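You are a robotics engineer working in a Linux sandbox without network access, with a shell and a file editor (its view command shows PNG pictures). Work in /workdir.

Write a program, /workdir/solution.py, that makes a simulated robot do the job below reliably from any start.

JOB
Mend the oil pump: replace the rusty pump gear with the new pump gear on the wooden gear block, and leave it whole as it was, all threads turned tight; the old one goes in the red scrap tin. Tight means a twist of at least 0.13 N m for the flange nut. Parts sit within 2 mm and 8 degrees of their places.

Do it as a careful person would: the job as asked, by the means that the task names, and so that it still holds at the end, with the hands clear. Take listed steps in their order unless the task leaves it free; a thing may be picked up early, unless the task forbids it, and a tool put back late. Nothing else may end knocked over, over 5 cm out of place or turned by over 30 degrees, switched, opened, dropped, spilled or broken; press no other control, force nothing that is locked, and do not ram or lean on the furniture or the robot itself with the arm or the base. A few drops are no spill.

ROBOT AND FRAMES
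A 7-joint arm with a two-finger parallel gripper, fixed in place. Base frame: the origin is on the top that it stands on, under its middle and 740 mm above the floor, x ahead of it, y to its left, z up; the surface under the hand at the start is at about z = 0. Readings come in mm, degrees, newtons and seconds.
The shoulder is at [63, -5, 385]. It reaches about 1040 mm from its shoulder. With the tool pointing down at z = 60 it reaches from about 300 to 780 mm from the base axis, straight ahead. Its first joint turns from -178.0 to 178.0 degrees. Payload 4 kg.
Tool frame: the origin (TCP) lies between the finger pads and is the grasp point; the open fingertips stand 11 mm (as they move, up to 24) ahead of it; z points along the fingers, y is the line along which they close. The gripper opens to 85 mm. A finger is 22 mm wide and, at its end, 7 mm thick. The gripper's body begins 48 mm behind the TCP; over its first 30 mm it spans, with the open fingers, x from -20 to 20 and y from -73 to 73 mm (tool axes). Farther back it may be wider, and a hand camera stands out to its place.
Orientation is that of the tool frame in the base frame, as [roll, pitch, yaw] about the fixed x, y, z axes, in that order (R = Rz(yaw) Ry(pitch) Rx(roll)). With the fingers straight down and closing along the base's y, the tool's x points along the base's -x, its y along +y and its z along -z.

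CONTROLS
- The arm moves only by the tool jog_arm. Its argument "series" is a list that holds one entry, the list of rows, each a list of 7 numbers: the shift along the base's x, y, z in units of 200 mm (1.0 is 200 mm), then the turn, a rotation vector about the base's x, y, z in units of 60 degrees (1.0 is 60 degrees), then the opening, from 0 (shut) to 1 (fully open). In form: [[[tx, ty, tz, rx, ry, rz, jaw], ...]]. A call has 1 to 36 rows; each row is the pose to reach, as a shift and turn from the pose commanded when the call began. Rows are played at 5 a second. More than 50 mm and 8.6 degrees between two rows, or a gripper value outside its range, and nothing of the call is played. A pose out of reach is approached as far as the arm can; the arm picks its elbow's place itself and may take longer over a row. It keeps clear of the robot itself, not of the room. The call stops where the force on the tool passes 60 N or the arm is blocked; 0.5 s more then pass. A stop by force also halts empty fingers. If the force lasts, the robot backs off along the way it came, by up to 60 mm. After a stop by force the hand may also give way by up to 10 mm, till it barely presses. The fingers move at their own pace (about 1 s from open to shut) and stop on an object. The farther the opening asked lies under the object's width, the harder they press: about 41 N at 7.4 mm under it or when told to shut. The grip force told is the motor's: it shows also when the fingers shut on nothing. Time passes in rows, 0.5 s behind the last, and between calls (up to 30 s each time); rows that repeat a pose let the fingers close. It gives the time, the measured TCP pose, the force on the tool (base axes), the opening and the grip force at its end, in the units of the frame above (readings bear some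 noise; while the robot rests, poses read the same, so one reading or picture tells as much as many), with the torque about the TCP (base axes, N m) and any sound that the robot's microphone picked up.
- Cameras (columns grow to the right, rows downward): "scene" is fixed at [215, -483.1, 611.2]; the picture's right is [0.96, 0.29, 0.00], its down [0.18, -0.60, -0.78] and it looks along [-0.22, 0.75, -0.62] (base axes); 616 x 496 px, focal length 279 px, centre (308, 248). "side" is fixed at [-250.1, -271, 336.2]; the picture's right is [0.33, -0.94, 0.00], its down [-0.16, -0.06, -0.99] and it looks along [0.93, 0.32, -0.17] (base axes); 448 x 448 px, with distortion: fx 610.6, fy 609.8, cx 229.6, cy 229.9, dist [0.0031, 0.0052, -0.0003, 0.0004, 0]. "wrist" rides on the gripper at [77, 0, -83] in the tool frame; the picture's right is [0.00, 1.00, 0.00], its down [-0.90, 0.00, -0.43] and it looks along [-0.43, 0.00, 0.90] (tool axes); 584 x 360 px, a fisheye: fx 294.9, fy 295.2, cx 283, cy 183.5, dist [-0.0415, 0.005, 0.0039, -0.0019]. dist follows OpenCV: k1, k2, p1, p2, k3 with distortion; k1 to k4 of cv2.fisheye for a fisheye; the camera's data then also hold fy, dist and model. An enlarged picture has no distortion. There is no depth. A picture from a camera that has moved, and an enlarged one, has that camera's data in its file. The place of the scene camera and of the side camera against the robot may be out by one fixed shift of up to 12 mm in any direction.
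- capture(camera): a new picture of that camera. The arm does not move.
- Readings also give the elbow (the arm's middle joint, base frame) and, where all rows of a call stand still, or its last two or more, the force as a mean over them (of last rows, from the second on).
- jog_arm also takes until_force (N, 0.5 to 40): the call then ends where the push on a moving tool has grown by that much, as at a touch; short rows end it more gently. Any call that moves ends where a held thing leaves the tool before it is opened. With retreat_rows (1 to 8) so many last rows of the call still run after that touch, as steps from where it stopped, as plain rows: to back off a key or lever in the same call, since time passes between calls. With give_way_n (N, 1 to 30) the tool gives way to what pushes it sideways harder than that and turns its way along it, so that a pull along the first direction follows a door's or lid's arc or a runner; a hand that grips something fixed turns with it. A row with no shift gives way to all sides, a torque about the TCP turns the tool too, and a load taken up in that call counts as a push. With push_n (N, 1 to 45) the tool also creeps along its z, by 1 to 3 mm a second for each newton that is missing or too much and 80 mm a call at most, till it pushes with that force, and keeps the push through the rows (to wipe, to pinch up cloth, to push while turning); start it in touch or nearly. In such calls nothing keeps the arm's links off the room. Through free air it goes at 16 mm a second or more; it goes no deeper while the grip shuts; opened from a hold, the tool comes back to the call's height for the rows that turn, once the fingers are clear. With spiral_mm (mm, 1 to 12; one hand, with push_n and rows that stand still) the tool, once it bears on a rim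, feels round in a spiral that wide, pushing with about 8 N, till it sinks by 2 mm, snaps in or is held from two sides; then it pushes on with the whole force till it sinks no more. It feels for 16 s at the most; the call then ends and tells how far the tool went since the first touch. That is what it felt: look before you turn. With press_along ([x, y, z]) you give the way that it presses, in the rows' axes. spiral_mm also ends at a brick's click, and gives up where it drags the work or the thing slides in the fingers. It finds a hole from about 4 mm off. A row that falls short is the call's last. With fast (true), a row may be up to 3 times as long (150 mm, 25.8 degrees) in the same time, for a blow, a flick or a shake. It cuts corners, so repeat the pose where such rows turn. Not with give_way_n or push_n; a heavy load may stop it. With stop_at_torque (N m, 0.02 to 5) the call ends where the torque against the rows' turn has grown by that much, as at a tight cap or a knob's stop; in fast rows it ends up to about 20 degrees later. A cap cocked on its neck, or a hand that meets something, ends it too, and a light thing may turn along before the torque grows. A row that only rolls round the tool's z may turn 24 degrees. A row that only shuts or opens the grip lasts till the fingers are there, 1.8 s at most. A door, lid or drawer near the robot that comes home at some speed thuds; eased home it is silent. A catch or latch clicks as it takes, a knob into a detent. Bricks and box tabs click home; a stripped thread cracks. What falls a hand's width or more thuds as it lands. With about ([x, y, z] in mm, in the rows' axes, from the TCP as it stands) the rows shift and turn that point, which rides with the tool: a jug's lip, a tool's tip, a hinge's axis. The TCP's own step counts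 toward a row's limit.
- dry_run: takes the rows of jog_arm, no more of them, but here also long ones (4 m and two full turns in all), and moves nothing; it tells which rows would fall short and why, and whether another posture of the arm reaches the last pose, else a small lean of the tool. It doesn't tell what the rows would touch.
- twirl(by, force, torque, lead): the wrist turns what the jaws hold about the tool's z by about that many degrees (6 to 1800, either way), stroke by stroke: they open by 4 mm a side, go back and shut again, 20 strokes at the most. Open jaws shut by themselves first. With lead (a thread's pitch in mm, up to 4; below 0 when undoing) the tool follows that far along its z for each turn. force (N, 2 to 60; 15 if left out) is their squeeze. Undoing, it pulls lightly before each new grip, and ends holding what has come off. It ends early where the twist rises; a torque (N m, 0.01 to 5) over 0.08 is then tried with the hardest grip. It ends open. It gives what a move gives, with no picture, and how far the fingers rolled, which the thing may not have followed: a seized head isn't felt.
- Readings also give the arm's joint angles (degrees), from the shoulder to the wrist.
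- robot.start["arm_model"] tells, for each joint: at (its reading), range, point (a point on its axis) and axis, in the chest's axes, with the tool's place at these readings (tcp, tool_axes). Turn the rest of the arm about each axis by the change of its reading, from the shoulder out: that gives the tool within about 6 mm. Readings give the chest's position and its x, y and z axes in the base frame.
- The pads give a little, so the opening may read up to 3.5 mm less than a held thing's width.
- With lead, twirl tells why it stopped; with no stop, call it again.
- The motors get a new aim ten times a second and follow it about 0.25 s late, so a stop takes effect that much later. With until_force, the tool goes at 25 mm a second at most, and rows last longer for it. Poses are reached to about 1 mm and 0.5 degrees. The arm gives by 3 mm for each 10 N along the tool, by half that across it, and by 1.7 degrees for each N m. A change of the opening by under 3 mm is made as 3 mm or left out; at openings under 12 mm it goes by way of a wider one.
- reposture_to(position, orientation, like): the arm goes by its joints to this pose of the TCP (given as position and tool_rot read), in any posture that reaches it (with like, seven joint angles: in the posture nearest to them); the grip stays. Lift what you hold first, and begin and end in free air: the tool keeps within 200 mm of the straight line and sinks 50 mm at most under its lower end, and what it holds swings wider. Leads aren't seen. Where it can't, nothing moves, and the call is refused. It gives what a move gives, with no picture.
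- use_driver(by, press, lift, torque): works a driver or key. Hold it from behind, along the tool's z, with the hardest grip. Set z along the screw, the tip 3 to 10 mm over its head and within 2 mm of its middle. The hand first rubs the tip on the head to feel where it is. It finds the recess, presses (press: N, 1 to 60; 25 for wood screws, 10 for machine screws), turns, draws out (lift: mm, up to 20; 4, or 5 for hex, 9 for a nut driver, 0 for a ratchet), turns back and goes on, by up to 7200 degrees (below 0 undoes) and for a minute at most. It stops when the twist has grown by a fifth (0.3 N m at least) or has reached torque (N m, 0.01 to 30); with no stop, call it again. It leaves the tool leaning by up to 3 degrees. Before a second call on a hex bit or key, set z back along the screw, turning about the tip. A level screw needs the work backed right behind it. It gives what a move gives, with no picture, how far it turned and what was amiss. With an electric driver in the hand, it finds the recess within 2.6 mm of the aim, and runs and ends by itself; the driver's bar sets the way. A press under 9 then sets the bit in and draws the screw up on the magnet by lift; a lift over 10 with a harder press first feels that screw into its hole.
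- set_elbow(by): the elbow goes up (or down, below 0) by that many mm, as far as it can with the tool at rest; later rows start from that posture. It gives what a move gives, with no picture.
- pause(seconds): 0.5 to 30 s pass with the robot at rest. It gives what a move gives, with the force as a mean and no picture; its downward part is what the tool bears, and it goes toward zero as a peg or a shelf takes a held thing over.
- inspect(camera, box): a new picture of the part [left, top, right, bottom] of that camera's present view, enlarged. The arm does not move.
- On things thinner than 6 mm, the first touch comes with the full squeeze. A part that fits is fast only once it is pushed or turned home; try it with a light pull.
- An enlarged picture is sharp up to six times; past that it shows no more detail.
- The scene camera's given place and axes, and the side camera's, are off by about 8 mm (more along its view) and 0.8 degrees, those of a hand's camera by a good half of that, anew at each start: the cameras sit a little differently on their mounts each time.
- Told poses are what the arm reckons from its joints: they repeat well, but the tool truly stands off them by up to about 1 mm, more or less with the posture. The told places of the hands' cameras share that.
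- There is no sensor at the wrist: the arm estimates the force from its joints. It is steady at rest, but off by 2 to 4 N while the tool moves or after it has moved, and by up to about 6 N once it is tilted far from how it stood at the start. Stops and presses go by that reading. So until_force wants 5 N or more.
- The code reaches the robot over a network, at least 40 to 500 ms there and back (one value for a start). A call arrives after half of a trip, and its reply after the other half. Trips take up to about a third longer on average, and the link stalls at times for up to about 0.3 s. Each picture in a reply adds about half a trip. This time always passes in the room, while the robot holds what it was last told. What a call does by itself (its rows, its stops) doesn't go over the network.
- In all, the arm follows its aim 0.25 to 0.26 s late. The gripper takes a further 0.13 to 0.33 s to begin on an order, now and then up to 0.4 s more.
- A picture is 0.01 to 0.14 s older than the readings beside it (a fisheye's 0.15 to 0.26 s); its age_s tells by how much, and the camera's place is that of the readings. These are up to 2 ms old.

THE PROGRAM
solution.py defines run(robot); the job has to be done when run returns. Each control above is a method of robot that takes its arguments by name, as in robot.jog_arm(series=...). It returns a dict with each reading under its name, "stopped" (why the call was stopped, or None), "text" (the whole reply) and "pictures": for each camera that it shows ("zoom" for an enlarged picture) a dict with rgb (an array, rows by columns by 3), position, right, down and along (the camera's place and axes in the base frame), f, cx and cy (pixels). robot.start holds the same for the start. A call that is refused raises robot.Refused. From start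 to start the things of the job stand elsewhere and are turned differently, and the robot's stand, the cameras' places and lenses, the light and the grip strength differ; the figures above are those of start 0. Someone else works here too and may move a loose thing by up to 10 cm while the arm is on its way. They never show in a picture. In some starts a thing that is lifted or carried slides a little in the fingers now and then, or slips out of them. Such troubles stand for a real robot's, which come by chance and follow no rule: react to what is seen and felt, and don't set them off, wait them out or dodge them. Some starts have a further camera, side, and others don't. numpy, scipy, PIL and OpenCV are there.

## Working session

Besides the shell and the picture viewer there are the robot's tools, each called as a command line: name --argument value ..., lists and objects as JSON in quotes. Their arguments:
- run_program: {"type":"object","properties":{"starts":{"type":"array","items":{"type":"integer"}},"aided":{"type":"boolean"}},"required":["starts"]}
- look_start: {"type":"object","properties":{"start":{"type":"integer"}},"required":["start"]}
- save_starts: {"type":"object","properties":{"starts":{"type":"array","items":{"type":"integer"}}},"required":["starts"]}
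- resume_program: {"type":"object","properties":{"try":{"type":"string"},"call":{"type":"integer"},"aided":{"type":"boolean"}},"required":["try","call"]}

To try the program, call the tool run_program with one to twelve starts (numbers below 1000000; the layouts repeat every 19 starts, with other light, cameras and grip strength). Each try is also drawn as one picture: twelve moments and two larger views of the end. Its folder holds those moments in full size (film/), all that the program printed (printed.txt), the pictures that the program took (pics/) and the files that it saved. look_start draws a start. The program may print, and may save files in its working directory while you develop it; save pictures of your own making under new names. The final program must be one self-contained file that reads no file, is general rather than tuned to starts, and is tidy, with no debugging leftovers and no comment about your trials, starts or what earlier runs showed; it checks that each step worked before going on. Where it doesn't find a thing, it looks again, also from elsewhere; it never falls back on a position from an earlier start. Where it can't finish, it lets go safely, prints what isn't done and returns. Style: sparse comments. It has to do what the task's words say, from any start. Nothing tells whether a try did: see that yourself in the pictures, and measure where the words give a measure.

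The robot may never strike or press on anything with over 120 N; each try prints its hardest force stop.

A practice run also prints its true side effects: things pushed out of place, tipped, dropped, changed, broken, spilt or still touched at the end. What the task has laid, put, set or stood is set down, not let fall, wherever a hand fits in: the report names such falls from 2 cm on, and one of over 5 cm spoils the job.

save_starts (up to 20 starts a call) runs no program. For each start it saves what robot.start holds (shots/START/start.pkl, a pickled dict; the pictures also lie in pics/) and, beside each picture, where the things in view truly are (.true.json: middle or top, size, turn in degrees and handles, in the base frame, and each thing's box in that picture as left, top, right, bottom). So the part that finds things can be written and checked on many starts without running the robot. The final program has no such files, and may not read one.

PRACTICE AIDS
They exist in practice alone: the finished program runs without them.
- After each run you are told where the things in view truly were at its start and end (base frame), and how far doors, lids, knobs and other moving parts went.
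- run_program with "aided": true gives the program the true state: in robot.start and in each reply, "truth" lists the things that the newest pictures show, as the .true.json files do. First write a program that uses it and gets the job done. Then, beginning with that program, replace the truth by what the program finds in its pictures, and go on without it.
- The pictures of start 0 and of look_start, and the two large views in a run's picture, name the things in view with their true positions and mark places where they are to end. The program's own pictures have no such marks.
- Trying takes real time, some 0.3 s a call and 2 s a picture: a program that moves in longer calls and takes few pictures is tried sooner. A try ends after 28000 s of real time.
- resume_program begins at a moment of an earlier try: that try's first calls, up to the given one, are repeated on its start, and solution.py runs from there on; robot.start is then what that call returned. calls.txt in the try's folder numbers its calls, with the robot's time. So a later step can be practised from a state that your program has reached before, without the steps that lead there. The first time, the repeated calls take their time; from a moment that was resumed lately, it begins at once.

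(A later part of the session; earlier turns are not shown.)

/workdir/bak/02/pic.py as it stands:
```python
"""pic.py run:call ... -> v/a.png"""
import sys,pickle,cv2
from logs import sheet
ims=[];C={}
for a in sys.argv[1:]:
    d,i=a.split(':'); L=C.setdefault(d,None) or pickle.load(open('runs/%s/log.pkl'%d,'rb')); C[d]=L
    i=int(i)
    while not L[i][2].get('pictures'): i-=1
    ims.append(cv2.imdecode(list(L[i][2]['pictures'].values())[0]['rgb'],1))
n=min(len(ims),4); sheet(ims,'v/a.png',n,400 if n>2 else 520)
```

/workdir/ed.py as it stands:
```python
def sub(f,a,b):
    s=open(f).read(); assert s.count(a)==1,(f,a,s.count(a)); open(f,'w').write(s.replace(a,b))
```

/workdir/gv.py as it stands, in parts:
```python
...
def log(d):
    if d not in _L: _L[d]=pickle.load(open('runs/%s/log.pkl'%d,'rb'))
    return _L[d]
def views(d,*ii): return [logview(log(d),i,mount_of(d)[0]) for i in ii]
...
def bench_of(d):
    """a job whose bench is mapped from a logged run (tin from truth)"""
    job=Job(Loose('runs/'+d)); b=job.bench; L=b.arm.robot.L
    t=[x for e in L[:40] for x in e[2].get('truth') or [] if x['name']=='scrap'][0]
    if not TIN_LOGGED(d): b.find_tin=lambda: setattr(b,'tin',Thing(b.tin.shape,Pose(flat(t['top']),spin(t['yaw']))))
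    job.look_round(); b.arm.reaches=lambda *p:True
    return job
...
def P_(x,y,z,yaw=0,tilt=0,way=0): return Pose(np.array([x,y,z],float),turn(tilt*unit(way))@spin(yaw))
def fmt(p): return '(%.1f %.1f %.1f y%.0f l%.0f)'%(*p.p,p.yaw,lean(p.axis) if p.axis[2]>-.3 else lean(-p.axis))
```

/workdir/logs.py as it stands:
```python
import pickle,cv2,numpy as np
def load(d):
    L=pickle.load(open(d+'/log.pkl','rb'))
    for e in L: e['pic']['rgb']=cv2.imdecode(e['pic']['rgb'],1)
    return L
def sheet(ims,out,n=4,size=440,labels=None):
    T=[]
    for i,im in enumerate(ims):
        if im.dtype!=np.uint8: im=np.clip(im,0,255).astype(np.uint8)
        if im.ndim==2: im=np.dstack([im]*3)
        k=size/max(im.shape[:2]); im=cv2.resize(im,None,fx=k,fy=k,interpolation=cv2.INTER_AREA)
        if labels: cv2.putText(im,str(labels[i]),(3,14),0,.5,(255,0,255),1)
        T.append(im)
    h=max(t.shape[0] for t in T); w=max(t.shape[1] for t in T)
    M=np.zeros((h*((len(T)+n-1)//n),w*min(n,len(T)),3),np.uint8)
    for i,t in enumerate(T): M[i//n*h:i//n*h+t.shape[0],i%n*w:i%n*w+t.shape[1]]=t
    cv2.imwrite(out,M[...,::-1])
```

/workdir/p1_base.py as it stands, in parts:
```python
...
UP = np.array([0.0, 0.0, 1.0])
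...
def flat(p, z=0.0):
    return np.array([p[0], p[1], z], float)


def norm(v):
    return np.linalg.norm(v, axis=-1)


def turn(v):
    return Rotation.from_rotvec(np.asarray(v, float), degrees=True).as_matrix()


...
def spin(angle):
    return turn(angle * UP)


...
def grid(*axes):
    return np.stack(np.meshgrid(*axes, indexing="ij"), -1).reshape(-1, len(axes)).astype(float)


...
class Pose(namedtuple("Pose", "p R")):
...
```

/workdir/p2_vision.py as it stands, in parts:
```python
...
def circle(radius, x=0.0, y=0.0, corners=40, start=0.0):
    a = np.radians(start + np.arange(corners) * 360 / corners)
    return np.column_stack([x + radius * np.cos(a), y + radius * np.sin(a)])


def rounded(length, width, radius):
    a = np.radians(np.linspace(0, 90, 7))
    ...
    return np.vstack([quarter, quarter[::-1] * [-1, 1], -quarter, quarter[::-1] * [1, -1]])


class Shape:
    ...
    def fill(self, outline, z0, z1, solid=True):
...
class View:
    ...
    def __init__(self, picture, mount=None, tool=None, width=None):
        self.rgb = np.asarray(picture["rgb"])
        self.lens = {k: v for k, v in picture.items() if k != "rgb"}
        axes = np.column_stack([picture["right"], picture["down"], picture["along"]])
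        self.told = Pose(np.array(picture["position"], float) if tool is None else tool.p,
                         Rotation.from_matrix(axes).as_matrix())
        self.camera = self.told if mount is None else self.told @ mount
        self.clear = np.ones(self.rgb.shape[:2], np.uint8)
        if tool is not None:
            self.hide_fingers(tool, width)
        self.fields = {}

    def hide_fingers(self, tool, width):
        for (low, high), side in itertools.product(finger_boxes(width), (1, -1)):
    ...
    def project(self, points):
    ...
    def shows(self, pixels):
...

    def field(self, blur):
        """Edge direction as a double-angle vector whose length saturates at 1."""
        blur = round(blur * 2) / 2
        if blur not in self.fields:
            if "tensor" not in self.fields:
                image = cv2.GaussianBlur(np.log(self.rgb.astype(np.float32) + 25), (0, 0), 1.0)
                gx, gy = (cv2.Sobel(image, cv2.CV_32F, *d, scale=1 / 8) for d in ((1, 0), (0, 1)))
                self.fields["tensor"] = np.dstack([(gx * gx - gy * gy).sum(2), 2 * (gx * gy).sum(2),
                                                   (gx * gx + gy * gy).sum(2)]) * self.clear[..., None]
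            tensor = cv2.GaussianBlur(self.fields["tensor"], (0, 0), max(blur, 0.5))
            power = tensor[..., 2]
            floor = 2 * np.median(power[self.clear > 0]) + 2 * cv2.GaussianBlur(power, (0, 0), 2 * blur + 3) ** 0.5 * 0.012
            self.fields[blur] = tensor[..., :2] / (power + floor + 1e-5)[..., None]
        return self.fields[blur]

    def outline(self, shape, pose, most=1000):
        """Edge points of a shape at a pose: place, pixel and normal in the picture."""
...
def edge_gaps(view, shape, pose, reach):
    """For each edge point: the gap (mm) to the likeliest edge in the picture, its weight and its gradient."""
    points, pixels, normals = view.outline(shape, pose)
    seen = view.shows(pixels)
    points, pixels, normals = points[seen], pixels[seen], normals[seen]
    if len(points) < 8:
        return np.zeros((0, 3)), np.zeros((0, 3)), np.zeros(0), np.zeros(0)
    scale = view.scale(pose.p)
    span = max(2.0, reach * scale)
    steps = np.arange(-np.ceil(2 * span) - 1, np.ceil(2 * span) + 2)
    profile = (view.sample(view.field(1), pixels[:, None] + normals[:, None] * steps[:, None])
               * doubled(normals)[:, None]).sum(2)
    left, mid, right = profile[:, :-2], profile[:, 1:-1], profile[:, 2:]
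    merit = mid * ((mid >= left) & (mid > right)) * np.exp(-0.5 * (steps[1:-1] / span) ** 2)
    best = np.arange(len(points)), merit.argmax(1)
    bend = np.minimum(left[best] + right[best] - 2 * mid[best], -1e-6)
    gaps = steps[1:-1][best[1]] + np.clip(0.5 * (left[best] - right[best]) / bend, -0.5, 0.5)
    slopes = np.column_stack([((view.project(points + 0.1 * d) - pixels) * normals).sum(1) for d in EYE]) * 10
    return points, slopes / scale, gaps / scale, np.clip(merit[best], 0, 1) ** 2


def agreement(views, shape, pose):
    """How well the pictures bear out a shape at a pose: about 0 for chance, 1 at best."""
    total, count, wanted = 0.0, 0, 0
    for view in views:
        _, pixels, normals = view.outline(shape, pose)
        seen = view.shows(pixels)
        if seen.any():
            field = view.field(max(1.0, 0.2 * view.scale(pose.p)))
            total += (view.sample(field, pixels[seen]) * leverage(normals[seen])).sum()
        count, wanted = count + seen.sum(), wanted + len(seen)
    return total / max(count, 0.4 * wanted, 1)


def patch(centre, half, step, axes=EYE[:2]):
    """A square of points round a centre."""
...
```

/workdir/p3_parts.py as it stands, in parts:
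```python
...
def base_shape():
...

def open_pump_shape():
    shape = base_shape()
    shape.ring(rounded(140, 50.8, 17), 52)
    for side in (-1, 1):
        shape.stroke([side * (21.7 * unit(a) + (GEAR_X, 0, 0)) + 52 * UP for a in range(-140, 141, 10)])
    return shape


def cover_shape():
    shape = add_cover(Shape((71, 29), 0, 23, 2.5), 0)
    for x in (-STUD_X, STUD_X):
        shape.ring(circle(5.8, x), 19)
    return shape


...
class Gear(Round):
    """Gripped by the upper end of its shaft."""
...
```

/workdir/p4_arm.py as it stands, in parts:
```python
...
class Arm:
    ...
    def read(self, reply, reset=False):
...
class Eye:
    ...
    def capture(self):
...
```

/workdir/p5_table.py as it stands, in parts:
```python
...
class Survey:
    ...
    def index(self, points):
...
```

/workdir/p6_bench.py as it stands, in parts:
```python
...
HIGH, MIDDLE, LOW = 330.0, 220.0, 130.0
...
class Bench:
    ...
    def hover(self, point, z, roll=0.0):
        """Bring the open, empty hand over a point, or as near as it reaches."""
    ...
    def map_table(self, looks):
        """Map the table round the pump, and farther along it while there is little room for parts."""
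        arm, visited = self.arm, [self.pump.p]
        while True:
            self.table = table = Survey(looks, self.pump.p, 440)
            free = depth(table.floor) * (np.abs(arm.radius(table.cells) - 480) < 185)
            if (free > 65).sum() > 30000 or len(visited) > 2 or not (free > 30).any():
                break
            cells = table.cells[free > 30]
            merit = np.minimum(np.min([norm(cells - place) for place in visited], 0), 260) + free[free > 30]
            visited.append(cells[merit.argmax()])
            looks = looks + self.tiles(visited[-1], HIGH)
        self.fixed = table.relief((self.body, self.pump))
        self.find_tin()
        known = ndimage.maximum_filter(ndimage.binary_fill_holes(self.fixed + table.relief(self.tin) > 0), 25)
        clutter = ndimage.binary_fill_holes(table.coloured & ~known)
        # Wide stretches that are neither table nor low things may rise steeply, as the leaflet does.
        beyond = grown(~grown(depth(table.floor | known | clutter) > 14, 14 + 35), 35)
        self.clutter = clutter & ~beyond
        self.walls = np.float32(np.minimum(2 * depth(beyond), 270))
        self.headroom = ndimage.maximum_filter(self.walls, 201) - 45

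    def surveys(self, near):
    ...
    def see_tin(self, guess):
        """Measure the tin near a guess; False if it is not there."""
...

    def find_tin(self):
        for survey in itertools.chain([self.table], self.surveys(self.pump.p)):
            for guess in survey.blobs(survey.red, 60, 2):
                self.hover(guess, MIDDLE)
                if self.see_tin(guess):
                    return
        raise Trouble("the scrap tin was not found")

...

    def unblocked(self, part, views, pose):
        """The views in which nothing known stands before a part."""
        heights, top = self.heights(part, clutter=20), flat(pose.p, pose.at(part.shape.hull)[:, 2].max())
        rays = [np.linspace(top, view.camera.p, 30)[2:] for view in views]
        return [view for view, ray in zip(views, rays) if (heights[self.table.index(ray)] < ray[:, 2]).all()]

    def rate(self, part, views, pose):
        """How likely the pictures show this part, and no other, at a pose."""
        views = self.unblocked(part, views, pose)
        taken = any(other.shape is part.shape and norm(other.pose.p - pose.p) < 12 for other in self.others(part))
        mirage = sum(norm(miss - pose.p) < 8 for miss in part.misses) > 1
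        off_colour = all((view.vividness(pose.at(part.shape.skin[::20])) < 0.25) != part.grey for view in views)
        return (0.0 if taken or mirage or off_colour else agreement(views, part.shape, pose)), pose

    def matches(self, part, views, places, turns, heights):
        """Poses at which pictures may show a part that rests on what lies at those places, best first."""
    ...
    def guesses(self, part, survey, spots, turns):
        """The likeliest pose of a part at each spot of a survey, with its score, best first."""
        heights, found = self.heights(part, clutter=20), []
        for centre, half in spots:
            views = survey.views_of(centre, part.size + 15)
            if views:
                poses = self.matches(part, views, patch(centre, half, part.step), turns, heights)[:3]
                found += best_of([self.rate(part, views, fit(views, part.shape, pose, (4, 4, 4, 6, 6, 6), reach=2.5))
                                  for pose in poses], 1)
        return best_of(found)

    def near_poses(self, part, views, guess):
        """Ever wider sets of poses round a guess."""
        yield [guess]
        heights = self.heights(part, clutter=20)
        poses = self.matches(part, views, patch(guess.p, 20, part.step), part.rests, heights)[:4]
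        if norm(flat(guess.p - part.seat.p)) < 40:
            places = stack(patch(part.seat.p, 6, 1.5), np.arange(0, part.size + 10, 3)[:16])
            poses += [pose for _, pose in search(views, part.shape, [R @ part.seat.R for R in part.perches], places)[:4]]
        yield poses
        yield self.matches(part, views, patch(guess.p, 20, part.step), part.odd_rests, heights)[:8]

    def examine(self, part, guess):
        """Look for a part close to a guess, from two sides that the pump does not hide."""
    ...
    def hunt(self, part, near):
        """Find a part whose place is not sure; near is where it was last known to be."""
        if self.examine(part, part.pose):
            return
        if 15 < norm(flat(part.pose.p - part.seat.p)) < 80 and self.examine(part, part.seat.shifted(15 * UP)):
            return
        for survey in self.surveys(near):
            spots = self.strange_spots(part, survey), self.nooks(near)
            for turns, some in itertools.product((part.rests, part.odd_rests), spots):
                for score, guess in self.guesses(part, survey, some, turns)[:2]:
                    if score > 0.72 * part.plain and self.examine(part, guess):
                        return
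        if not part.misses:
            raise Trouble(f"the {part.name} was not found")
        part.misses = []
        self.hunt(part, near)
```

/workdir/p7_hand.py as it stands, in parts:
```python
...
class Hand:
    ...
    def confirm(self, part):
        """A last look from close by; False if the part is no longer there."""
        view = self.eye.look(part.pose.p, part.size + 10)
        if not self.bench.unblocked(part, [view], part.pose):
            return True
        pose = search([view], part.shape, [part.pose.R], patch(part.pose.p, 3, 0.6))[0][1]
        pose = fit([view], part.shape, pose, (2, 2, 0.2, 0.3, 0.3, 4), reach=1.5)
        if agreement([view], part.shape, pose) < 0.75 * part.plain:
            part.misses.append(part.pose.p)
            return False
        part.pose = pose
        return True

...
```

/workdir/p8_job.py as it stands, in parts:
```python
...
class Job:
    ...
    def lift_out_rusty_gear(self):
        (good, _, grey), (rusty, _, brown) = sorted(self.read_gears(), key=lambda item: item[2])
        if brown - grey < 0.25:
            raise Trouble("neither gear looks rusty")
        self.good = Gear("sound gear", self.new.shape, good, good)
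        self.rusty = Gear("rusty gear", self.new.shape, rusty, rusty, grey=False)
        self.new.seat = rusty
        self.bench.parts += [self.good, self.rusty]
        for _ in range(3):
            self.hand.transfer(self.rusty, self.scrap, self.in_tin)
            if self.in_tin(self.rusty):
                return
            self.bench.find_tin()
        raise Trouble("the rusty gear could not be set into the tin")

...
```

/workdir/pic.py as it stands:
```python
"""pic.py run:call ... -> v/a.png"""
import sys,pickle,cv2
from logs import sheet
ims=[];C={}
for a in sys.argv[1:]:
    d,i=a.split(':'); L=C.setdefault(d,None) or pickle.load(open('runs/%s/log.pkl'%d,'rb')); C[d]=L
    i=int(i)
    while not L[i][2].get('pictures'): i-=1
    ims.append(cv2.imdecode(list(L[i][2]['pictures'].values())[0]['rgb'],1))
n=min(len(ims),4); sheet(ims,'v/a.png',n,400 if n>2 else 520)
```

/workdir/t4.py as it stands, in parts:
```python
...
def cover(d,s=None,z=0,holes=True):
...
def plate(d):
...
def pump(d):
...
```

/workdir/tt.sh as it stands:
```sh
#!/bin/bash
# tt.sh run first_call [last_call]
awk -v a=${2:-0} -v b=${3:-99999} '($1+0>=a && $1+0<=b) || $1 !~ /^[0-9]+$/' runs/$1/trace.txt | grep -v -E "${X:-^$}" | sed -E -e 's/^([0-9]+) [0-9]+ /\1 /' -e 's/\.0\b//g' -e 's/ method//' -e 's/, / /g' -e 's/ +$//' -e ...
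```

View /workdir/v/a.png

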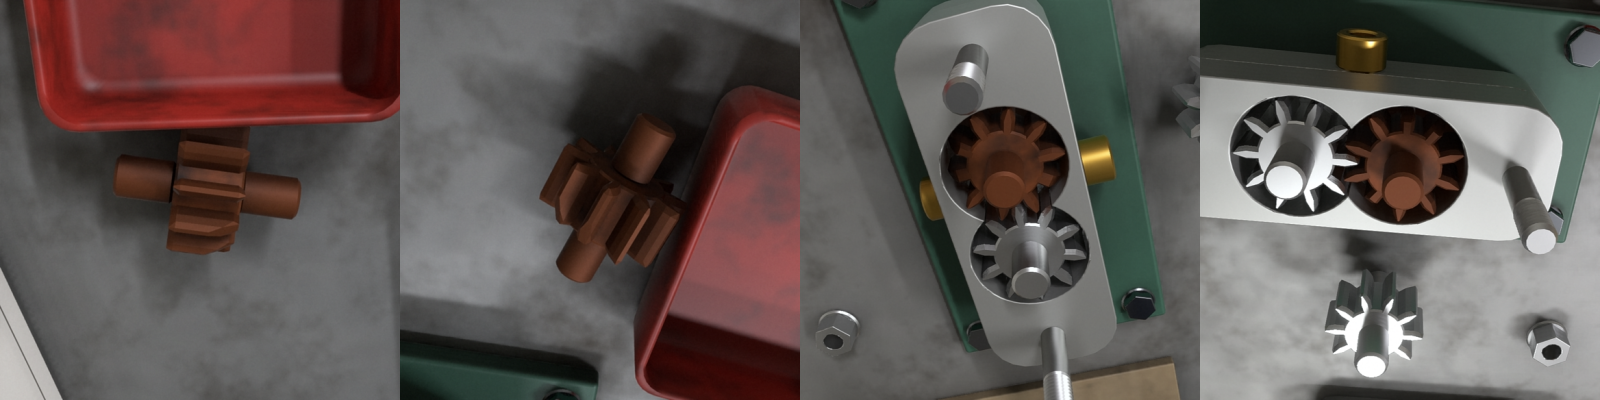

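```bash
cd /workdir && cat > e1.py <<'EOF'
from ed import sub
f='p2_vision.py'
sub(f,'''        self.fields = {}

''','''        self.fields, self.height_at = {}, None

''')
sub(f,'''    def field(self, blur):''','''    def sees(self, points):
        """Which points are in the picture with nothing known before them."""
        seen = self.shows(self.project(points))
        if self.height_at:
            rays = points[:, None] + (self.camera.p - points)[:, None] * np.geomspace(0.015, 0.6, 16)[:, None]
            seen &= (self.height_at(rays) < rays[..., 2] + 1.5).all(1)
        return seen

    def field(self, blur):''')
sub(f,'''    points, pixels, normals = view.outline(shape, pose)
    seen = view.shows(pixels)
''','''    points, pixels, normals = view.outline(shape, pose)
    seen = view.sees(points)
''')
sub(f,'''        _, pixels, normals = view.outline(shape, pose)
        seen = view.shows(pixels)
''','''        points, pixels, normals = view.outline(shape, pose)
        seen = view.sees(points)
''')
f='p6_bench.py'
s=open(f).read(); a=s.index('    def unblocked'); b=s.index('    def rate')
s=s[:a]+'''    def screen(self, part, views):
        """Tell the views what may stand before a part; returns those heights."""
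        heights = self.heights(part, clutter=20)
        for view in views:
            view.height_at = lambda points: heights[self.table.index(points)]
        return heights

'''+s[b:]; open(f,'w').write(s)
sub(f,'''        views = self.unblocked(part, views, pose)
''','')
sub(f,'''        heights, found = self.heights(part, clutter=20), []
        for centre''','''        heights, found = self.screen(part, itertools.chain(*survey.looks)), []
        for centre''')
sub(f,'''        yield [guess]
        heights = self.heights(part, clutter=20)
        poses = self.matches(part, views, patch(guess.p, 20, part.step), part.rests, heights)[:4]
''','''        heights, around = self.screen(part, views), patch(guess.p, 20, part.step)
        yield [guess]
        poses = self.matches(part, views, around, part.rests, heights)[:4]
''')
sub(f,'''        yield self.matches(part, views, patch(guess.p, 20, part.step), part.odd_rests, heights)[:8]
''','''        yield self.matches(part, views, around, part.rests, self.fixed)[:3]
        yield self.matches(part, views, around, part.odd_rests, heights)[:8]
''')
sub(f,'''        if self.examine(part, part.pose):
            return
''','''        if norm(flat(near - self.tin.pose.p)) < 150:
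            self.find_tin(self.tin.pose.p)
        if self.examine(part, part.pose):
            return
''')
sub(f,'''    def find_tin(self):
        for survey in itertools.chain([self.table], self.surveys(self.pump.p)):
            for guess in survey.blobs(survey.red, 60, 2):
                self.hover(guess, MIDDLE)
                if self.see_tin(guess):
                    return
''','''    def find_tin(self, *guesses):
        blobs = (guess for survey in self.surveys(self.pump.p) for guess in survey.blobs(survey.red, 60, 2))
        for guess in itertools.chain(guesses, blobs):
            self.hover(guess, MIDDLE)
            if self.see_tin(guess):
                return
''')
sub(f,'''        self.find_tin()
''','''        self.find_tin(*table.blobs(table.red, 60, 2))
''')
f='p7_hand.py'
sub(f,'''        if not self.bench.unblocked(part, [view], part.pose):
''','''        self.bench.screen(part, [view])
        if view.sees(view.outline(part.shape, part.pose)[0]).mean() < 0.3:
''')
sub('p8_job.py','self.bench.find_tin()','self.bench.find_tin(self.bench.tin.pose.p)')
sub('gv.py','b.find_tin=lambda:','b.find_tin=lambda *a:')
EOF
python e1.py && cat > t21.py <<'EOF'
from gv import *
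import time,sys
def setup(d,at):
    """job with parts at their true poses at a call"""
    job=bench_of(d); b=job.bench; L=log(d)
    job.good=Gear('sound gear',job.new.shape,None,None); job.rusty=Gear('rusty gear',job.new.shape,None,None,grey=False); b.parts+=[job.good,job.rusty]
    T={}
    for e in L[:at+1]:
        tr=e[2].get('truth') or []
        for t in tr:
            if 'centre' in t:
                same=[x for x in tr if x['name']==t['name']]
                if len(same)>=len(T.get(t['name'],[])): T[t['name']]=same
    ps=lambda t,dz:P_(t['centre'][0],t['centre'][1],t['centre'][2]-dz,t['yaw'])
    for n,t in zip(job.nuts,T['flange nut']): n.pose=ps(t,6)
    job.cover.pose=ps(T['pump cover'][0],11.5); job.plate.pose=ps(T['brass wear plate'][0],0)
    if 'rusty pump gear' in T:
        job.rusty.pose=ps(T['rusty pump gear'][0],0)
        g=sorted(T['pump gear'],key=lambda t:abs(t['centre'][2]-42)); job.good.pose=job.good.seat=ps(g[0],0)
        job.rusty.seat=job.new.seat=Pose(2*b.pump.p+84*UP-job.good.pose.p,b.pump.R)
    return job,T
def exam(job,d,calls,part,guess):
    b=job.bench; V=iter(views(d,*calls)); b.hover=lambda *a:None; b.eye.look=lambda *a:next(V)
    best=[0]; rate=b.rate
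    def r2(*a): r=rate(*a); best.append(r[0]); return r
    b.rate=r2; t=time.process_time(); ok=b.examine(part,guess); b.rate=rate
    print(d,calls,ok,fmt(part.pose),'%.2f'%max(best),'%.0fs'%(time.process_time()-t))
if __name__=='__main__':
    job,T=setup('018_start8',274); exam(job,'018_start8',(272,274),job.rusty,P_(338.1,239.8,73,18))
    job,T=setup('018_start10',301); exam(job,'018_start10',(299,301),job.rusty,Pose(np.array([59.9,511.4,29]),spin(27)@turn((0,90,0))))
    exam(job,'018_start10',(258,260),job.rusty,P_(104.6,374.5,73,27))
EOF
python t21.py; for s in 7 12; do echo == $s; X='touch|check_hold|confirm True|set_down .*True|read_nut' W=150 ./tt.sh 018_start$s 30 | head -70; done
```

```text
018_start8 (272, 274) True (338.1 239.4 41.9 y19 l1) 0.47 4s
018_start10 (299, 301) True (62.6 512.7 21.4 y-154 l90) 0.56 2s
018_start10 (258, 260) True (104.7 374.5 59.0 y55 l33) 0.51 4s
== 7
44 tiles [-18.4 605 0] 330.00
46 map_table 6 44083
46 guesses 5 60 0.42 P(149.2 574.3 28.1 y8 l1) 0.14 P(430.3 295.2 37.3 y138 l50) 0.10 P(374.8 471.1 55 y14.1 l44) 0.42
46 undo_nut flange nut
89  transfer flange nut
94 undo_nut flange nut
137  transfer flange nut
142 transfer pump cover
143  choose_grip T(239.6 630 80.8 y90 l0) True w56 o71
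153 transfer wear plate
154  choose_grip T(239.6 630 72.8 y90 l0) True w56 o71
161  FAULT row 1 of 17 T(239.5 630.4 97 y90 l0)
161  set_down raised Slipped()
161  lose wear plate
163  hunt wear plate [239.7 630.4 47.7]
167  examine P(239.7 630.4 47.7 y90.2 l0) True P(239.3 629.4 54.5 y90.1 l0) true(239 629 55 y-90 l0) 0.60
168  choose_grip T(239.2 629.5 72.8 y90 l0) True w56 o71
180 read_gears P(239.5 648 42 y18.2 l0) 0.69 -0.01 P(239.6 612 42 y0 l0) 0.59 0.77 0.69 0.59
180 transfer rusty gear method
181  choose_grip T(239.6 612 79.3 y72 l0) True w13 o28
187  FAULT row 2 of 14 T(239.5 612.3 116.2 y72 l0)
187  lose rusty gear
189  hunt rusty gear [239.5 612.1 73]
193  examine P(239.5 612.1 73 y0.1 l0) True P(239.4 612.3 42.5 y-2.5 l0) true(240 612 42 y-75 l0) 0.37
194  choose_grip T(239.4 612.3 79.8 y69 l0) True w13 o28
203  FAULT row 6 of 8 T(349.6 590 79.3 y55 l0)
203  set_down raised Slipped()
203  lose rusty gear
205  hunt rusty gear [349.2 589.4 28]
209  examine P(349.2 589.4 28 y-16.5 l0) True P(349.6 589.9 28.1 y-18.2 l0) true(350 590 28 y-91 l0) 0.50
210  choose_grip T(349.4 589.8 65.4 y72 l0) True w13 o28
216  ! None thud [347.5 557.9 166.2] w29.3
216  FAULT row 7 of 14 T(349.4 589.6 165.3 y71 l0)
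216  lose rusty gear
218  hunt rusty gear [347.6 558.1 28]
222  examine P(347.6 558.1 28 y-19.5 l0) False P(347.6 558.1 28 y-19.5 l0) true(350 589 28 y-78 l0) 0.13
237  tiles [347.6 558.1 28] 220.00
237  guesses 5 60 0.46 P(350.2 588.7 28 y30.6 l2) 0.00 P(173.6 449.8 34.8 y-152.1 l53) 0.00 P(187.5 614.2 30.3 y-150.1 l55) 0.46
241  examine P(350.2 588.7 28 y30.6 l2) True P(350.1 588.7 27.6 y30.5 l1) true(350 589 28 y-78 l0) 0.51
242  choose_grip T(350.3 588.4 64.9 y67 l1) True w13 o28
253 transfer new gear
253  hunt new gear [149.2 574.3 28.1]
257  examine P(149.2 574.3 28.1 y8 l1) True P(148.9 574.5 27.6 y8.4 l1) true(149 574 28 y116 l0) 0.47
258  choose_grip T(148.7 574 64.9 y80 l1) True w13 o28
263  insert P(239.6 612 42 y36.1 l0) 44 2
271 read_gears P(239.5 648 42 y18.2 l0) 0.68 -0.01 P(239.6 612 42 y-0.2 l0) 0.64 -0.01 0.68 0.64
271 transfer wear plate
272  choose_grip T(19.6 430 20.8 y90 l0) True w56 o71
277  insert P(239.6 630 54.5 y90.1 l0) 46.00 1.50
287 examine P(239.6 630 54.5 y90.1 l0) True P(239.3 630.2 54.6 y90 l1) true(239 630 55 y-90 l0) 0.59
287 transfer pump cover
288  choose_grip T(39.6 610 23.8 y90 l0) True w56 o71
290  confirm False P(39.6 610 0 y90.1 l0) true(75 536 11 y-93 l0) -0.01
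290  hunt pump cover [39.6 610 0]
294  examine P(39.6 610 0 y90.1 l0) False P(39.6 610 0 y90.1 l0) true(75 536 11 y-93 l0) 0.33
309  tiles [39.6 610 0] 220.00
309  guesses 3 36 0.79 P(75.2 535.5 -1.2 y86.6 l1) 0.28 P(305.4 464.8 28.9 y101.5 l6) 0.07 P(84.6 647.4 -1 y83.8 l1) 0.79
313  examine P(75.2 535.5 -1.2 y86.6 l1) True P(75 536 -0.1 y86.6 l1) true(75 536 11 y-93 l0) 0.82
314  choose_grip T(74.7 536.1 23.7 y87 l1) True w56 o71
319  insert P(239.6 630 57 y90.1 l0) 41.00 1.50
329 examine P(239.6 630 57 y90.1 l0) True P(240 630.3 57.2 y90.3 l0) true(240 630 69 y-90 l0) 0.74
329 do_up_nut flange nut
329  transfer flange nut
330  choose_grip T(129.6 660 28.2 y61 l0) True w17 o32
335  insert P(239.4 686 85 y24 l0) 12 3
375  ! twirl the twist at the wrist rose to the torque asked for  [239.2 686.3 102.7] w26.0 [('fingers rolled' 360) ('strokes' 5)]
379 do_up_nut flange nut
379  transfer flange nut
380  choose_grip T(109.6 430 28.2 y61 l0) True w17 o32
385  insert P(239.7 574 85 y21.1 l0) 12 3
== 12
44 tiles [407 -4.1 0] 330.00
46 map_table 6 30970
46 guesses 5 60 0.44 P(492.7 115.6 27.6 y2.2 l1) 0.12 P(552.5 316.9 17 y34.3 l56) 0.10 P(516.1 412 42.5 y32.7 l59) 0.44
46 undo_nut flange nut
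89  transfer flange nut
94 undo_nut flange nut
137  transfer flange nut
142 transfer pump cover
143  choose_grip T(320 239.9 80.8 y-0 l0) True w56 o71
153 transfer wear plate
154  choose_grip T(320 239.9 72.8 y-0 l0) True w56 o71
166 read_gears P(338 239.8 42 y18 l0) 0.48 0.91 P(302 239.9 42 y-0 l0) 0.58 0.02 0.48 0.58
166 transfer rusty gear method
167  choose_grip T(338 239.8 79.3 y18 l0) True w13 o28
173  FAULT row 4 of 14 T(337.9 239.9 140.7 y18 l0)
173  lose rusty gear
175  hunt rusty gear [338 239.8 73]
179  examine P(338 239.8 73 y17.7 l0) True P(337.8 240.5 57.8 y27.1 l38) true(337 240 58 y27 l37) 0.45
180  choose_grip T(337.2 217.6 87.3 y33 l38) True w13 o28
191 transfer new gear
191  hunt new gear [492.7 115.6 27.6]
195  examine P(492.7 115.6 27.6 y2.2 l1) True P(492.9 116 28 y38.5 l1) true(493 116 28 y111 l0) 0.46
196  choose_grip T(492.8 115.7 65.3 y20 l1) True w13 o28
201  insert P(338 239.8 42 y17.5 l0) 44 2
202  FAULT row 4 of 17 T(493.1 115.5 127.9 y21 l1)
202  insert raised Slipped()
202  lose new gear
204  hunt new gear [493.5 115.6 28.1]
208  examine P(493.5 115.6 28.1 y38.7 l1) True P(492.6 116.1 27.8 y38.3 l1) true(493 116 28 y110 l0) 0.46
209  choose_grip T(492.3 115.8 65.1 y20 l1) True w13 o28
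214  insert P(338 239.8 42 y17.5 l0) 44 2
222 read_gears P(338 239.8 42 y18.7 l0) 0.56 0.01 P(302 239.9 42 y0.9 l0) 0.55 0.02 0.56 0.55
222 transfer wear plate
223  choose_grip T(330 379.9 20.8 y-60 l0) True w56 o71
228  insert P(320 239.9 54.5 y-0.2 l0) 46.00 1.50
229  ! None thud [331.5 326.6 121] w72.5
229  FAULT row 9 of 18 T(331.7 344.7 121 y-45 l0)
229  insert raised Slipped()
229  lose wear plate
231  hunt wear plate [331.6 326.7 2.6]
235  examine P(331.6 326.7 2.6 y-37.5 l0) False P(331.6 326.7 2.6 y-37.5 l0) true(329 369 3 y-56 l0) 0.39
250  tiles [331.6 326.7 2.6] 220.00
250  guesses 5 36 0.83 P(328.3 369 2.4 y123.8 l2) 0.82 P(328.5 368.9 3.1 y123.7 l0) 0.00 P(586.4 328.4 21.9 y95.6 l4) 0.83
254  examine P(328.3 369 2.4 y123.8 l2) True P(328.6 369.3 2.1 y-56.5 l0) true(329 369 3 y-56 l0) 0.82
255  choose_grip T(328.7 369.2 20.4 y-56 l0) True w56 o71
260  insert P(320 239.9 54.5 y-0.2 l0) 46.00 1.50
261  FAULT row 13 of 18 T(325.9 270.7 121 y-14 l0)
261  insert raised Slipped()
261  lose wear plate
263  hunt wear plate [323 254.7 47.6]
267  examine P(323 254.7 47.6 y-7.2 l0) False P(323 254.7 47.6 y-7.2 l0) true(351 311 11 y-9 l10) 0.36
271  examine P(320 239.9 69.5 y-0.2 l0) False P(323 254.7 47.6 y-7.2 l0) true(351 311 11 y-9 l10) 0.00
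286  tiles [323 254.7 47.6] 220.00
286  guesses 5 36 0.87 P(351.6 311.5 10.4 y170.6 l9) 0.00 P(424.1 59.4 20.2 y178.4 l3) 0.00 P(529.9 210.1 26 y179.6 l11) 0.87
290  examine P(351.6 311.5 10.4 y170.6 l9) True P(351.2 311.2 10.9 y-9.2 l10) true(351 311 11 y-9 l10) 0.87
291  choose_grip T(320.7 319.1 26.6 y-10 l10) True w56 o71
297  hunt wear plate [323 254.7 47.6]
301  examine P(351.8 311.3 10.9 y-9.3 l10) True P(351.2 311.6 11 y-9.2 l10) true(351 311 11 y-9 l10) 0.86
302  choose_grip T(320.7 319.3 26.7 y170 l10) True w56 o71
308  hunt wear plate [323 254.7 47.6]
312  examine P(351.8 311.4 11.1 y-9.3 l10) True P(351.1 311.5 11 y-9.2 l10) true(351 311 11 y-9 l10) 0.87
313  choose_grip T(340.3 316.1 28.3 y-10 l10) True w56 o64
319  hunt wear plate [323 254.7 47.6]
323  examine P(351.4 311.4 11 y-9.2 l10) True P(351 311.3 10.8 y-9.3 l10) true(351 311 11 y-9 l10) 0.87
324  choose_grip T(330.4 317.5 27.4 y-10 l10) True w56 o64
330  hunt wear plate [323 254.7 47.6]
334  examine P(351.6 311.6 11 y-9.2 l10) True P(351.3 311.5 11.1 y-9.2 l10) true(351 311 11 y-9 l10) 0.87
335  choose_grip T(340.4 316.1 28.3 y170 l10) True w56 o64
341  hunt wear plate [323 254.7 47.6]
345  examine P(351.7 311.6 11.2 y-9.3 l10) True P(351.1 311.2 10.6 y-9.2 l10) true(351 311 11 y-9 l10) 0.87
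```

```bash
cd /workdir && W=170 ./tt.sh 018_start12 291 380 | grep -v -E 'hunt|examine'; python pic.py 018_start12:288 018_start12:290 018_start12:293
```

```text
291  choose_grip T(320.7 319.1 26.6 y-10 l10) True w56 o71
293  confirm True P(351.8 311.3 10.9 y-9.3 l10) true(351 311 11 y-9 l10) 0.84
295  ! touch  [321.1 322.3 35.5] w71.3
302  choose_grip T(320.7 319.3 26.7 y170 l10) True w56 o71
304  confirm True P(351.8 311.4 11.1 y-9.3 l10) true(351 311 11 y-9 l10) 0.85
306  ! touch  [320.7 322.2 35.7] w71.3
313  choose_grip T(340.3 316.1 28.3 y-10 l10) True w56 o64
315  confirm True P(351.4 311.4 11 y-9.2 l10) true(351 311 11 y-9 l10) 0.85
317  ! touch  [341.3 317.1 32.7] w64.1
324  choose_grip T(330.4 317.5 27.4 y-10 l10) True w56 o64
326  confirm True P(351.6 311.6 11 y-9.2 l10) true(351 311 11 y-9 l10) 0.84
328  ! touch  [330.2 320 38.5] w64.4
335  choose_grip T(340.4 316.1 28.3 y170 l10) True w56 o64
337  confirm True P(351.7 311.6 11.2 y-9.3 l10) true(351 311 11 y-9 l10) 0.84
339  ! touch  [342.4 316.6 30.6] w64.4
345  choose_grip None
345  shove wear plate
355  choose_grip T(292.7 318.4 26.3 y-8 l10) True w56 o71
357  confirm True P(313 312.4 8.7 y-8.2 l10) true(313 313 9 y-8 l10) 0.85
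360  insert P(320 239.9 54.5 y-0.2 l0) 46.00 1.50
362  check_hold [19.5 -0.1 18.9] lean 0.53 yaw -0.41 0.77 0.77 0.77
364  ! touch  [299.9 239.8 73.6] w56.0
370 transfer pump cover
371  choose_grip T(350 59.9 23.8 y-0 l0) True w56 o71
373  confirm True P(350.4 59.5 -0.1 y-0.2 l0) true(350 60 11 y0 l0) 0.77
376  insert P(320 239.9 57 y-0.2 l0) 41.00 1.50
378  check_hold [-0.1 0.1 23.7] lean 0.10 yaw -0.00 0.67 0.67 0.67
380  ! touch  [320.5 240.1 98.3] w56.0
```

View /workdir/v/a.png

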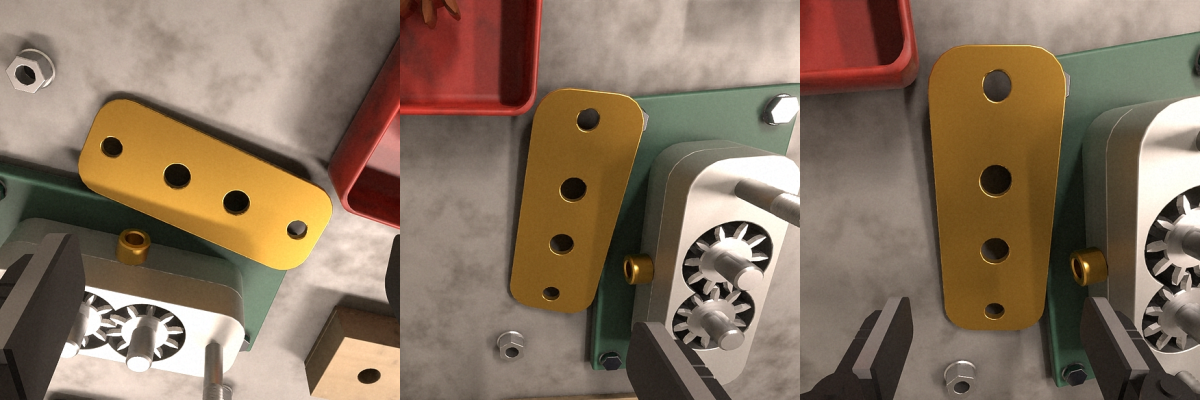

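```bash
cd /workdir && cat > e1.py <<'EOF'
from ed import sub
f='p3_parts.py'
s=open(f).read(); a=s.index('def open_pump_shape'); b=s.index('def cover_shape')
s=s[:a]+'''def open_pump_shape():
    shape = base_shape()
    shape.fill(rounded(18, 76, 1), 16, 34)
    for x, y in grid((-83, 83), (-38, 38)):
        shape.fill(circle(7, x, y), 10, 15)
    return shape


'''+s[b:]; open(f,'w').write(s)
EOF
python e1.py; for s in 5 6 9 11; do X='touch|check_hold|confirm|set_down|choose|examine|guesses|tiles|hunt|lose|FAULT|transfer|raised|gears|insert P\([0-9. -]* (42|54.5|57) ' W=150 ./tt.sh 018_start$s 30 | grep -E 'read_nut|twirl|insert'; echo; done; python - <<'EOF'
import pickle
L=pickle.load(open('/workdir/runs/018_start5/log.pkl','rb'))
i=[k for k,e in enumerate(L) if e[0]=='twirl'][0]
print(L[i][2]['text'][:900])
for k in list(range(46,56))+list(range(i-5,i+2)):
    e=L[k]; print(k,e[0],e[2].get('torque'),e[2].get('tool_rot'),e[2].get('position'),e[2].get('width'),e[2].get('wrist_force'))
EOF
```

```text
48  read_nut True P(584.2 244.5 76.1 y45.6 l0) true(584 245 82 y-135 l0) 0.65
124  read_nut True P(505 165.3 76.1 y46.1 l0) true(505 165 82 y-135 l0) 0.65
216  insert P(531.9 192.2 42 y26.8 l0) 44 2
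246  insert P(544.6 204.9 57 y45 l0) 41.00 1.50
262  insert P(584.2 244.5 85 y-16.2 l0) 12 3
270  read_nut True P(584.2 244.5 84.8 y45.1 l0) true(584 245 91 y44 l0) 0.74
302  ! twirl the twist at the wrist rose to the torque asked for  [584.6 244.5 104.6] w25.9 [('fingers rolled' 375) ('strokes' 5)]
306  read_nut True P(584.2 244.5 76.1 y25.3 l0) true(584 245 82 y24 l0) 0.63
312  insert P(505 165.3 85 y34.7 l0) 12 3
320  read_nut True P(505 165.3 84.9 y36.4 l0) true(505 165 91 y35 l0) 0.73
331  ! twirl None  [504.8 165.2 109] w25.9 [('fingers rolled' 720) ('strokes' 5)]
335  read_nut True P(505 165.3 80.2 y46.9 l0) true(505 165 87 y-12 l0) 0.68
349  ! twirl the twist at the wrist rose to the torque asked for  [505.3 165.6 104] w25.9 [('fingers rolled' 292) ('strokes' 4)]
353  read_nut True P(505 165.3 75.9 y17.5 l0) true(505 165 82 y18 l0) 0.63

33  read_nut True P(584.4 244.5 76.4 y46.1 l0) true(584 245 82 y-135 l0) 0.62
109  read_nut True P(504.5 166.1 75.6 y45.7 l0) true(505 165 82 y-135 l0) 0.65
214  insert P(531.6 192.7 42 y26.4 l0) 44 2
244  insert P(544.5 205.3 57 y44.5 l0) 41.00 1.50
260  insert P(584.4 244.5 85 y35.3 l0) 12 3
268  read_nut True P(584.4 244.5 85.1 y35.4 l0) true(584 245 91 y35 l0) 0.74
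300  ! twirl the twist at the wrist rose to the torque asked for  [583.8 245.1 102.7] w26.3 [('fingers rolled' 364) ('strokes' 5)]
304  read_nut True P(584.4 244.5 77.1 y17.3 l0) true(584 245 82 y17 l0) 0.63
310  insert P(504.5 166.1 85 y31.7 l0) 12 3
318  read_nut True P(504.5 166.1 84.2 y32.2 l0) true(505 165 91 y32 l0) 0.71
347  ! twirl the twist at the wrist rose to the torque asked for  [505.2 165.5 102.6] w26.3 [('fingers rolled' 554) ('strokes' 6)]
351  read_nut True P(504.5 166.1 75.1 y14.4 l0) true(505 165 82 y14 l0) 0.61

48  read_nut True P(686 -240.4 76.3 y0.7 l0) true(686 -240 82 y-180 l0) 0.63
129  read_nut True P(574 -239.5 75.7 y0.2 l0) true(574 -240 82 y-180 l0) 0.62
224  insert P(612 -239.8 42 y53.4 l0) 44 2
237  insert P(612 -239.8 42 y17.4 l0) 44 2
267  insert P(630 -239.9 57 y-0.4 l0) 41.00 1.50
283  insert P(686 -240.4 85 y51.8 l0) 12 3
291  read_nut True P(686 -240.4 84.6 y53.4 l0) true(686 -240 91 y-8 l0) 0.73
320  ! twirl the twist at the wrist rose to the torque asked for  [686 -239.6 102.9] w26.4 [('fingers rolled' 551) ('strokes' 6)]
324  read_nut True P(686 -240.4 76.4 y35.3 l0) true(686 -240 82 y-25 l0) 0.60
330  insert P(574 -239.5 85 y-7.7 l0) 12 3
338  read_nut True P(574 -239.5 84.1 y52.7 l0) true(574 -240 91 y-8 l0) 0.68
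367  ! twirl the twist at the wrist rose to the torque asked for  [574.3 -239.8 103.6] w26.4 [('fingers rolled' 554) ('strokes' 6)]
371  read_nut True P(574 -239.5 75.1 y36.5 l0) true(574 -240 82 y-24 l0) 0.56

63  read_nut True P(326 189.6 76.3 y-0.4 l0) true(326 190 82 y0 l0) 0.55
111  read_nut True P(214 189.9 77.5 y-0.6 l0) true(214 190 82 y0 l0) 0.64
204  insert P(288 189.7 42 y17.8 l0) 44 2
234  insert P(270 189.8 57 y-0.1 l0) 41.00 1.50
247  insert P(270 189.8 57 y-0.1 l0) 41.00 1.50
260  insert P(270 189.8 57 y-0.1 l0) 41.00 1.50
273  insert P(270 189.8 57 y-0.1 l0) 41.00 1.50
289  insert P(326 189.6 85 y-14.8 l0) 12 3
297  read_nut True P(326 189.6 85.6 y43.9 l0) true(326 190 91 y165 l0) 0.62
329  ! twirl the twist at the wrist rose to the torque asked for  [326.5 189.5 104.6] w26.0 [('fingers rolled' 369) ('strokes' 5)]
333  read_nut True P(326 189.6 76.4 y25.4 l0) true(326 190 82 y146 l0) 0.57
339  insert P(214 189.9 85 y-13.4 l0) 12 3
347  read_nut True P(214 189.9 85.4 y46.1 l0) true(214 190 91 y167 l0) 0.68
370  ! twirl None  [214.5 189.8 104.8] w26.0 [('fingers rolled' 704) ('strokes' 8)]
375  read_nut True P(214 189.9 77.9 y38.3 l0) true(214 190 84 y99 l0) 0.66
380  ! twirl the twist at the wrist rose to the torque asked for  [214.3 189.8 104.3] w26.0 [('fingers rolled' 118) ('strokes' 3)]
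384  read_nut True P(214 189.9 76.6 y32.7 l0) true(214 190 82 y151 l0) 0.55

time: 656.1
position: [584.6, 244.5, 104.6]
tool_rot: [179.8, 0.4, -4.5]
wrist_force: [0.2, -1.1, -0.8]
mean force: [0.02, -1.0, -0.68]
torque: [0.17, -0.01, 0.08]
width: 25.9
grasp_force: 0.0
joint angles: [34.0, 56.1, 17.4, 76.7, -18.8, 50.5, -16.2]
elbow: [354.2, 191.0, 618.1]
chest position: [0.0, 0.0, 384.8]
chest axes: [[1.0, 0.0, 0.0], [0.0, 1.0, 0.0], [0.0, 0.0, 1.0]]
fingers rolled: 375.0
strokes: 5
stopped: the twist at the wrist rose to the torque asked for
46 inspect None None None None None
47 jog_arm [0.2, 0.07, 0.31] [179.8, 0.0, 24.9] [584.8, 243.7, 135.0] 85.1 [1.1, -0.4, 0.0]
48 inspect None None None None None
49 jog_arm [0.17, 0.14, 0.19] [179.9, -0.2, -44.3] [584.6, 243.8, 126.3] 30.1 [1.8, -0.7, -1.3]
50 jog_arm [0.16, 0.15, 0.12] [179.9, -0.2, -44.3] [584.1, 244.9, 104.6] 30.1 [1.0, -0.8, -2.1]
51 jog_arm [0.06, 0.22, 0.09] [-179.9, 0.2, -44.3] [584.1, 244.9, 104.5] 17.3 [0.6, 0.4, 0.3]
52 jog_arm [-0.18, 0.26, 0.26] [180.0, 0.2, 135.7] [584.4, 244.2, 105.2] 17.3 [-0.5, 1.0, 1.3]
53 jog_arm [-0.16, 0.04, 0.06] [-179.9, 0.0, -44.4] [584.5, 244.6, 105.6] 30.1 [0.1, 1.3, -2.1]
54 jog_arm [-0.15, 0.1, 0.06] [-179.9, 0.0, -44.3] [584.3, 244.4, 105.7] 16.7 [-0.9, 0.1, -1.9]
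55 jog_arm [0.03, 0.29, 0.1] [179.9, 0.2, 135.7] [584.0, 244.6, 106.2] 16.7 [-1.6, -1.9, 0.5]
297 jog_arm [0.2, -0.04, 0.22] [179.9, -0.1, 134.8] [584.2, 244.5, 106.7] 17.3 [0.3, -1.6, -0.1]
298 jog_arm [0.17, 0.33, 0.14] [-179.8, -0.1, -45.0] [584.1, 244.6, 105.8] 16.7 [2.1, -0.5, -1.2]
299 jog_arm [0.01, 0.06, 0.22] [179.8, 0.0, 135.0] [583.8, 244.8, 106.2] 30.1 [-0.1, 0.1, 1.3]
300 jog_arm [-0.01, 0.04, 0.23] [179.8, 0.0, 134.9] [583.7, 244.9, 106.2] 17.3 [0.1, 0.6, 1.4]
301 jog_arm [0.25, -0.15, 0.19] [180.0, 0.0, -45.4] [584.6, 244.2, 105.5] 16.7 [0.4, -2.1, -1.0]
302 twirl [0.17, -0.01, 0.08] [179.8, 0.4, -4.5] [584.6, 244.5, 104.6] 25.9 [0.2, -1.1, -0.8]
303 jog_arm [0.17, -0.01, 0.08] [179.8, 0.4, -4.5] [584.6, 244.5, 104.5] 30.1 [0.2, -1.2, -0.9]
```

```bash
cd /workdir && cat > solution.py <<'EOF'
def run(robot):
    def yaw():
        t=robot.capture(camera='wrist')['truth']
        return [(x['centre'],x['yaw']) for x in t if x['name']=='flange nut' and x['centre'][0]>560 and x['centre'][2]>70]
    print(yaw())
    for T in (0.05,0.1,0.13,0.2,0.25,0.25,0.35,0.5,0.8):
        r=robot.twirl(by=720,lead=1.5,torque=T,force=20)
        print(T,r['stopped'],r.get('fingers rolled'),r.get('strokes'),r.get('heard'),r['tool_rot'][2],yaw())
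EOF
```

```text
(no output)
```

resume_program --try "018_start5" --call 301 --aided true

```text
start 5: the program ran to its end; ended at 833 s after 19 calls; force stops 0; side effects: none; picture: runs/019_start5/film.png
truly, at the start (base frame, mm): pump gear middle [509.0, 281.0, 28.0], turned -51.0 degrees; brass wear plate middle [545.0, 205.0, 55.0], turned -135.0 degrees; pump cover middle [545.0, 205.0, 69.0], turned -135.0 degrees; flange nut middle [584.0, 245.0, 82.0], turned -135.0 degrees; flange nut middle [505.0, 165.0, 82.0], turned -135.0 degrees; scrap top [484.0, 23.0, 4.0], turned -136.0 degrees; red scrap tin middle [484.0, 23.0, 18.0], turned -136.0 degrees; black lock washer middle [364.0, -25.0, 19.0], turned 8.0 degrees; red-ringed gear middle [364.0, -145.0, 22.0], turned -113.0 degrees; wooden gear block middle [403.0, 106.0, 13.0], turned -135.0 degrees; oil pump leaflet middle [826.0, 61.0, 133.0], turned -138.0 degrees; needle bearing middle [304.0, -85.0, 22.0], turned -124.0 degrees; distance sleeve middle [304.0, 35.0, 15.0], turned -25.0 degrees; left gear board middle [304.0, -85.0, 9.0], turned -135.0 degrees; mainshaft nut middle [304.0, -205.0, 16.0], turned -135.0 degrees; yellow-ringed gear middle [244.0, -25.0, 18.0], turned -36.0 degrees
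truly, at the end (base frame, mm): pump gear middle [532.0, 192.0, 42.0], turned -46.0 degrees; brass wear plate middle [545.0, 204.0, 55.0], turned -135.0 degrees; pump cover middle [545.0, 204.0, 69.0], turned -135.0 degrees; flange nut middle [584.0, 245.0, 82.0], turned 18.0 degrees; flange nut middle [374.0, 205.0, 6.0], turned 46.0 degrees; rusty pump gear middle [483.0, 22.0, 32.0], turned -136.0 degrees; scrap top [484.0, 23.0, 4.0], turned -136.0 degrees; ribbed wooden rest middle [718.0, 329.0, 8.0], turned -135.0 degrees; wooden gear block middle [403.0, 106.0, 13.0], turned -135.0 degrees; red scrap tin middle [484.0, 23.0, 18.0], turned -136.0 degrees; oil pump leaflet middle [826.0, 61.0, 133.0], turned -138.0 degrees; black lock washer middle [364.0, -25.0, 19.0], turned 8.0 degrees; distance sleeve middle [304.0, 35.0, 15.0], turned -25.0 degrees; needle bearing middle [304.0, -85.0, 22.0], turned -124.0 degrees; yellow-ringed gear middle [244.0, -25.0, 18.0], turned -36.0 degrees; left gear board middle [304.0, -85.0, 9.0], turned -135.0 degrees
[([584.0, 245.0, 84.0], 45.0)]
0.05 the twist at the wrist rose to the torque asked for 349.0 5 None 12.6 [([584.0, 245.0, 82.0], 43.0)]
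0.1 the twist at the wrist rose to the torque asked for 2.0 2 None 9.8 [([584.0, 245.0, 82.0], 40.0)]
0.13 the twist at the wrist rose to the torque asked for 2.0 2 None 5.7 [([584.0, 245.0, 82.0], 35.0)]
0.2 the twist at the wrist rose to the torque asked for 2.0 2 None 0.6 [([584.0, 245.0, 82.0], 30.0)]
0.25 the twist at the wrist rose to the torque asked for 2.0 2 None -4.2 [([584.0, 245.0, 82.0], 25.0)]
0.25 the twist at the wrist rose to the torque asked for 2.0 2 None -8.5 [([584.0, 245.0, 82.0], 21.0)]
0.35 the twist at the wrist rose to the torque asked for 1.0 2 None -11.0 [([584.0, 245.0, 82.0], 21.0)]
0.5 the twist at the wrist rose to the torque asked for 198.0 5 None 20.3 [([584.0, 245.0, 82.0], 19.0)]
0.8 it turns too hard, or the strokes slip, at about 0.57 N m 679.0 6 None -150.6 [([584.0, 245.0, 82.0], 18.0)]
```

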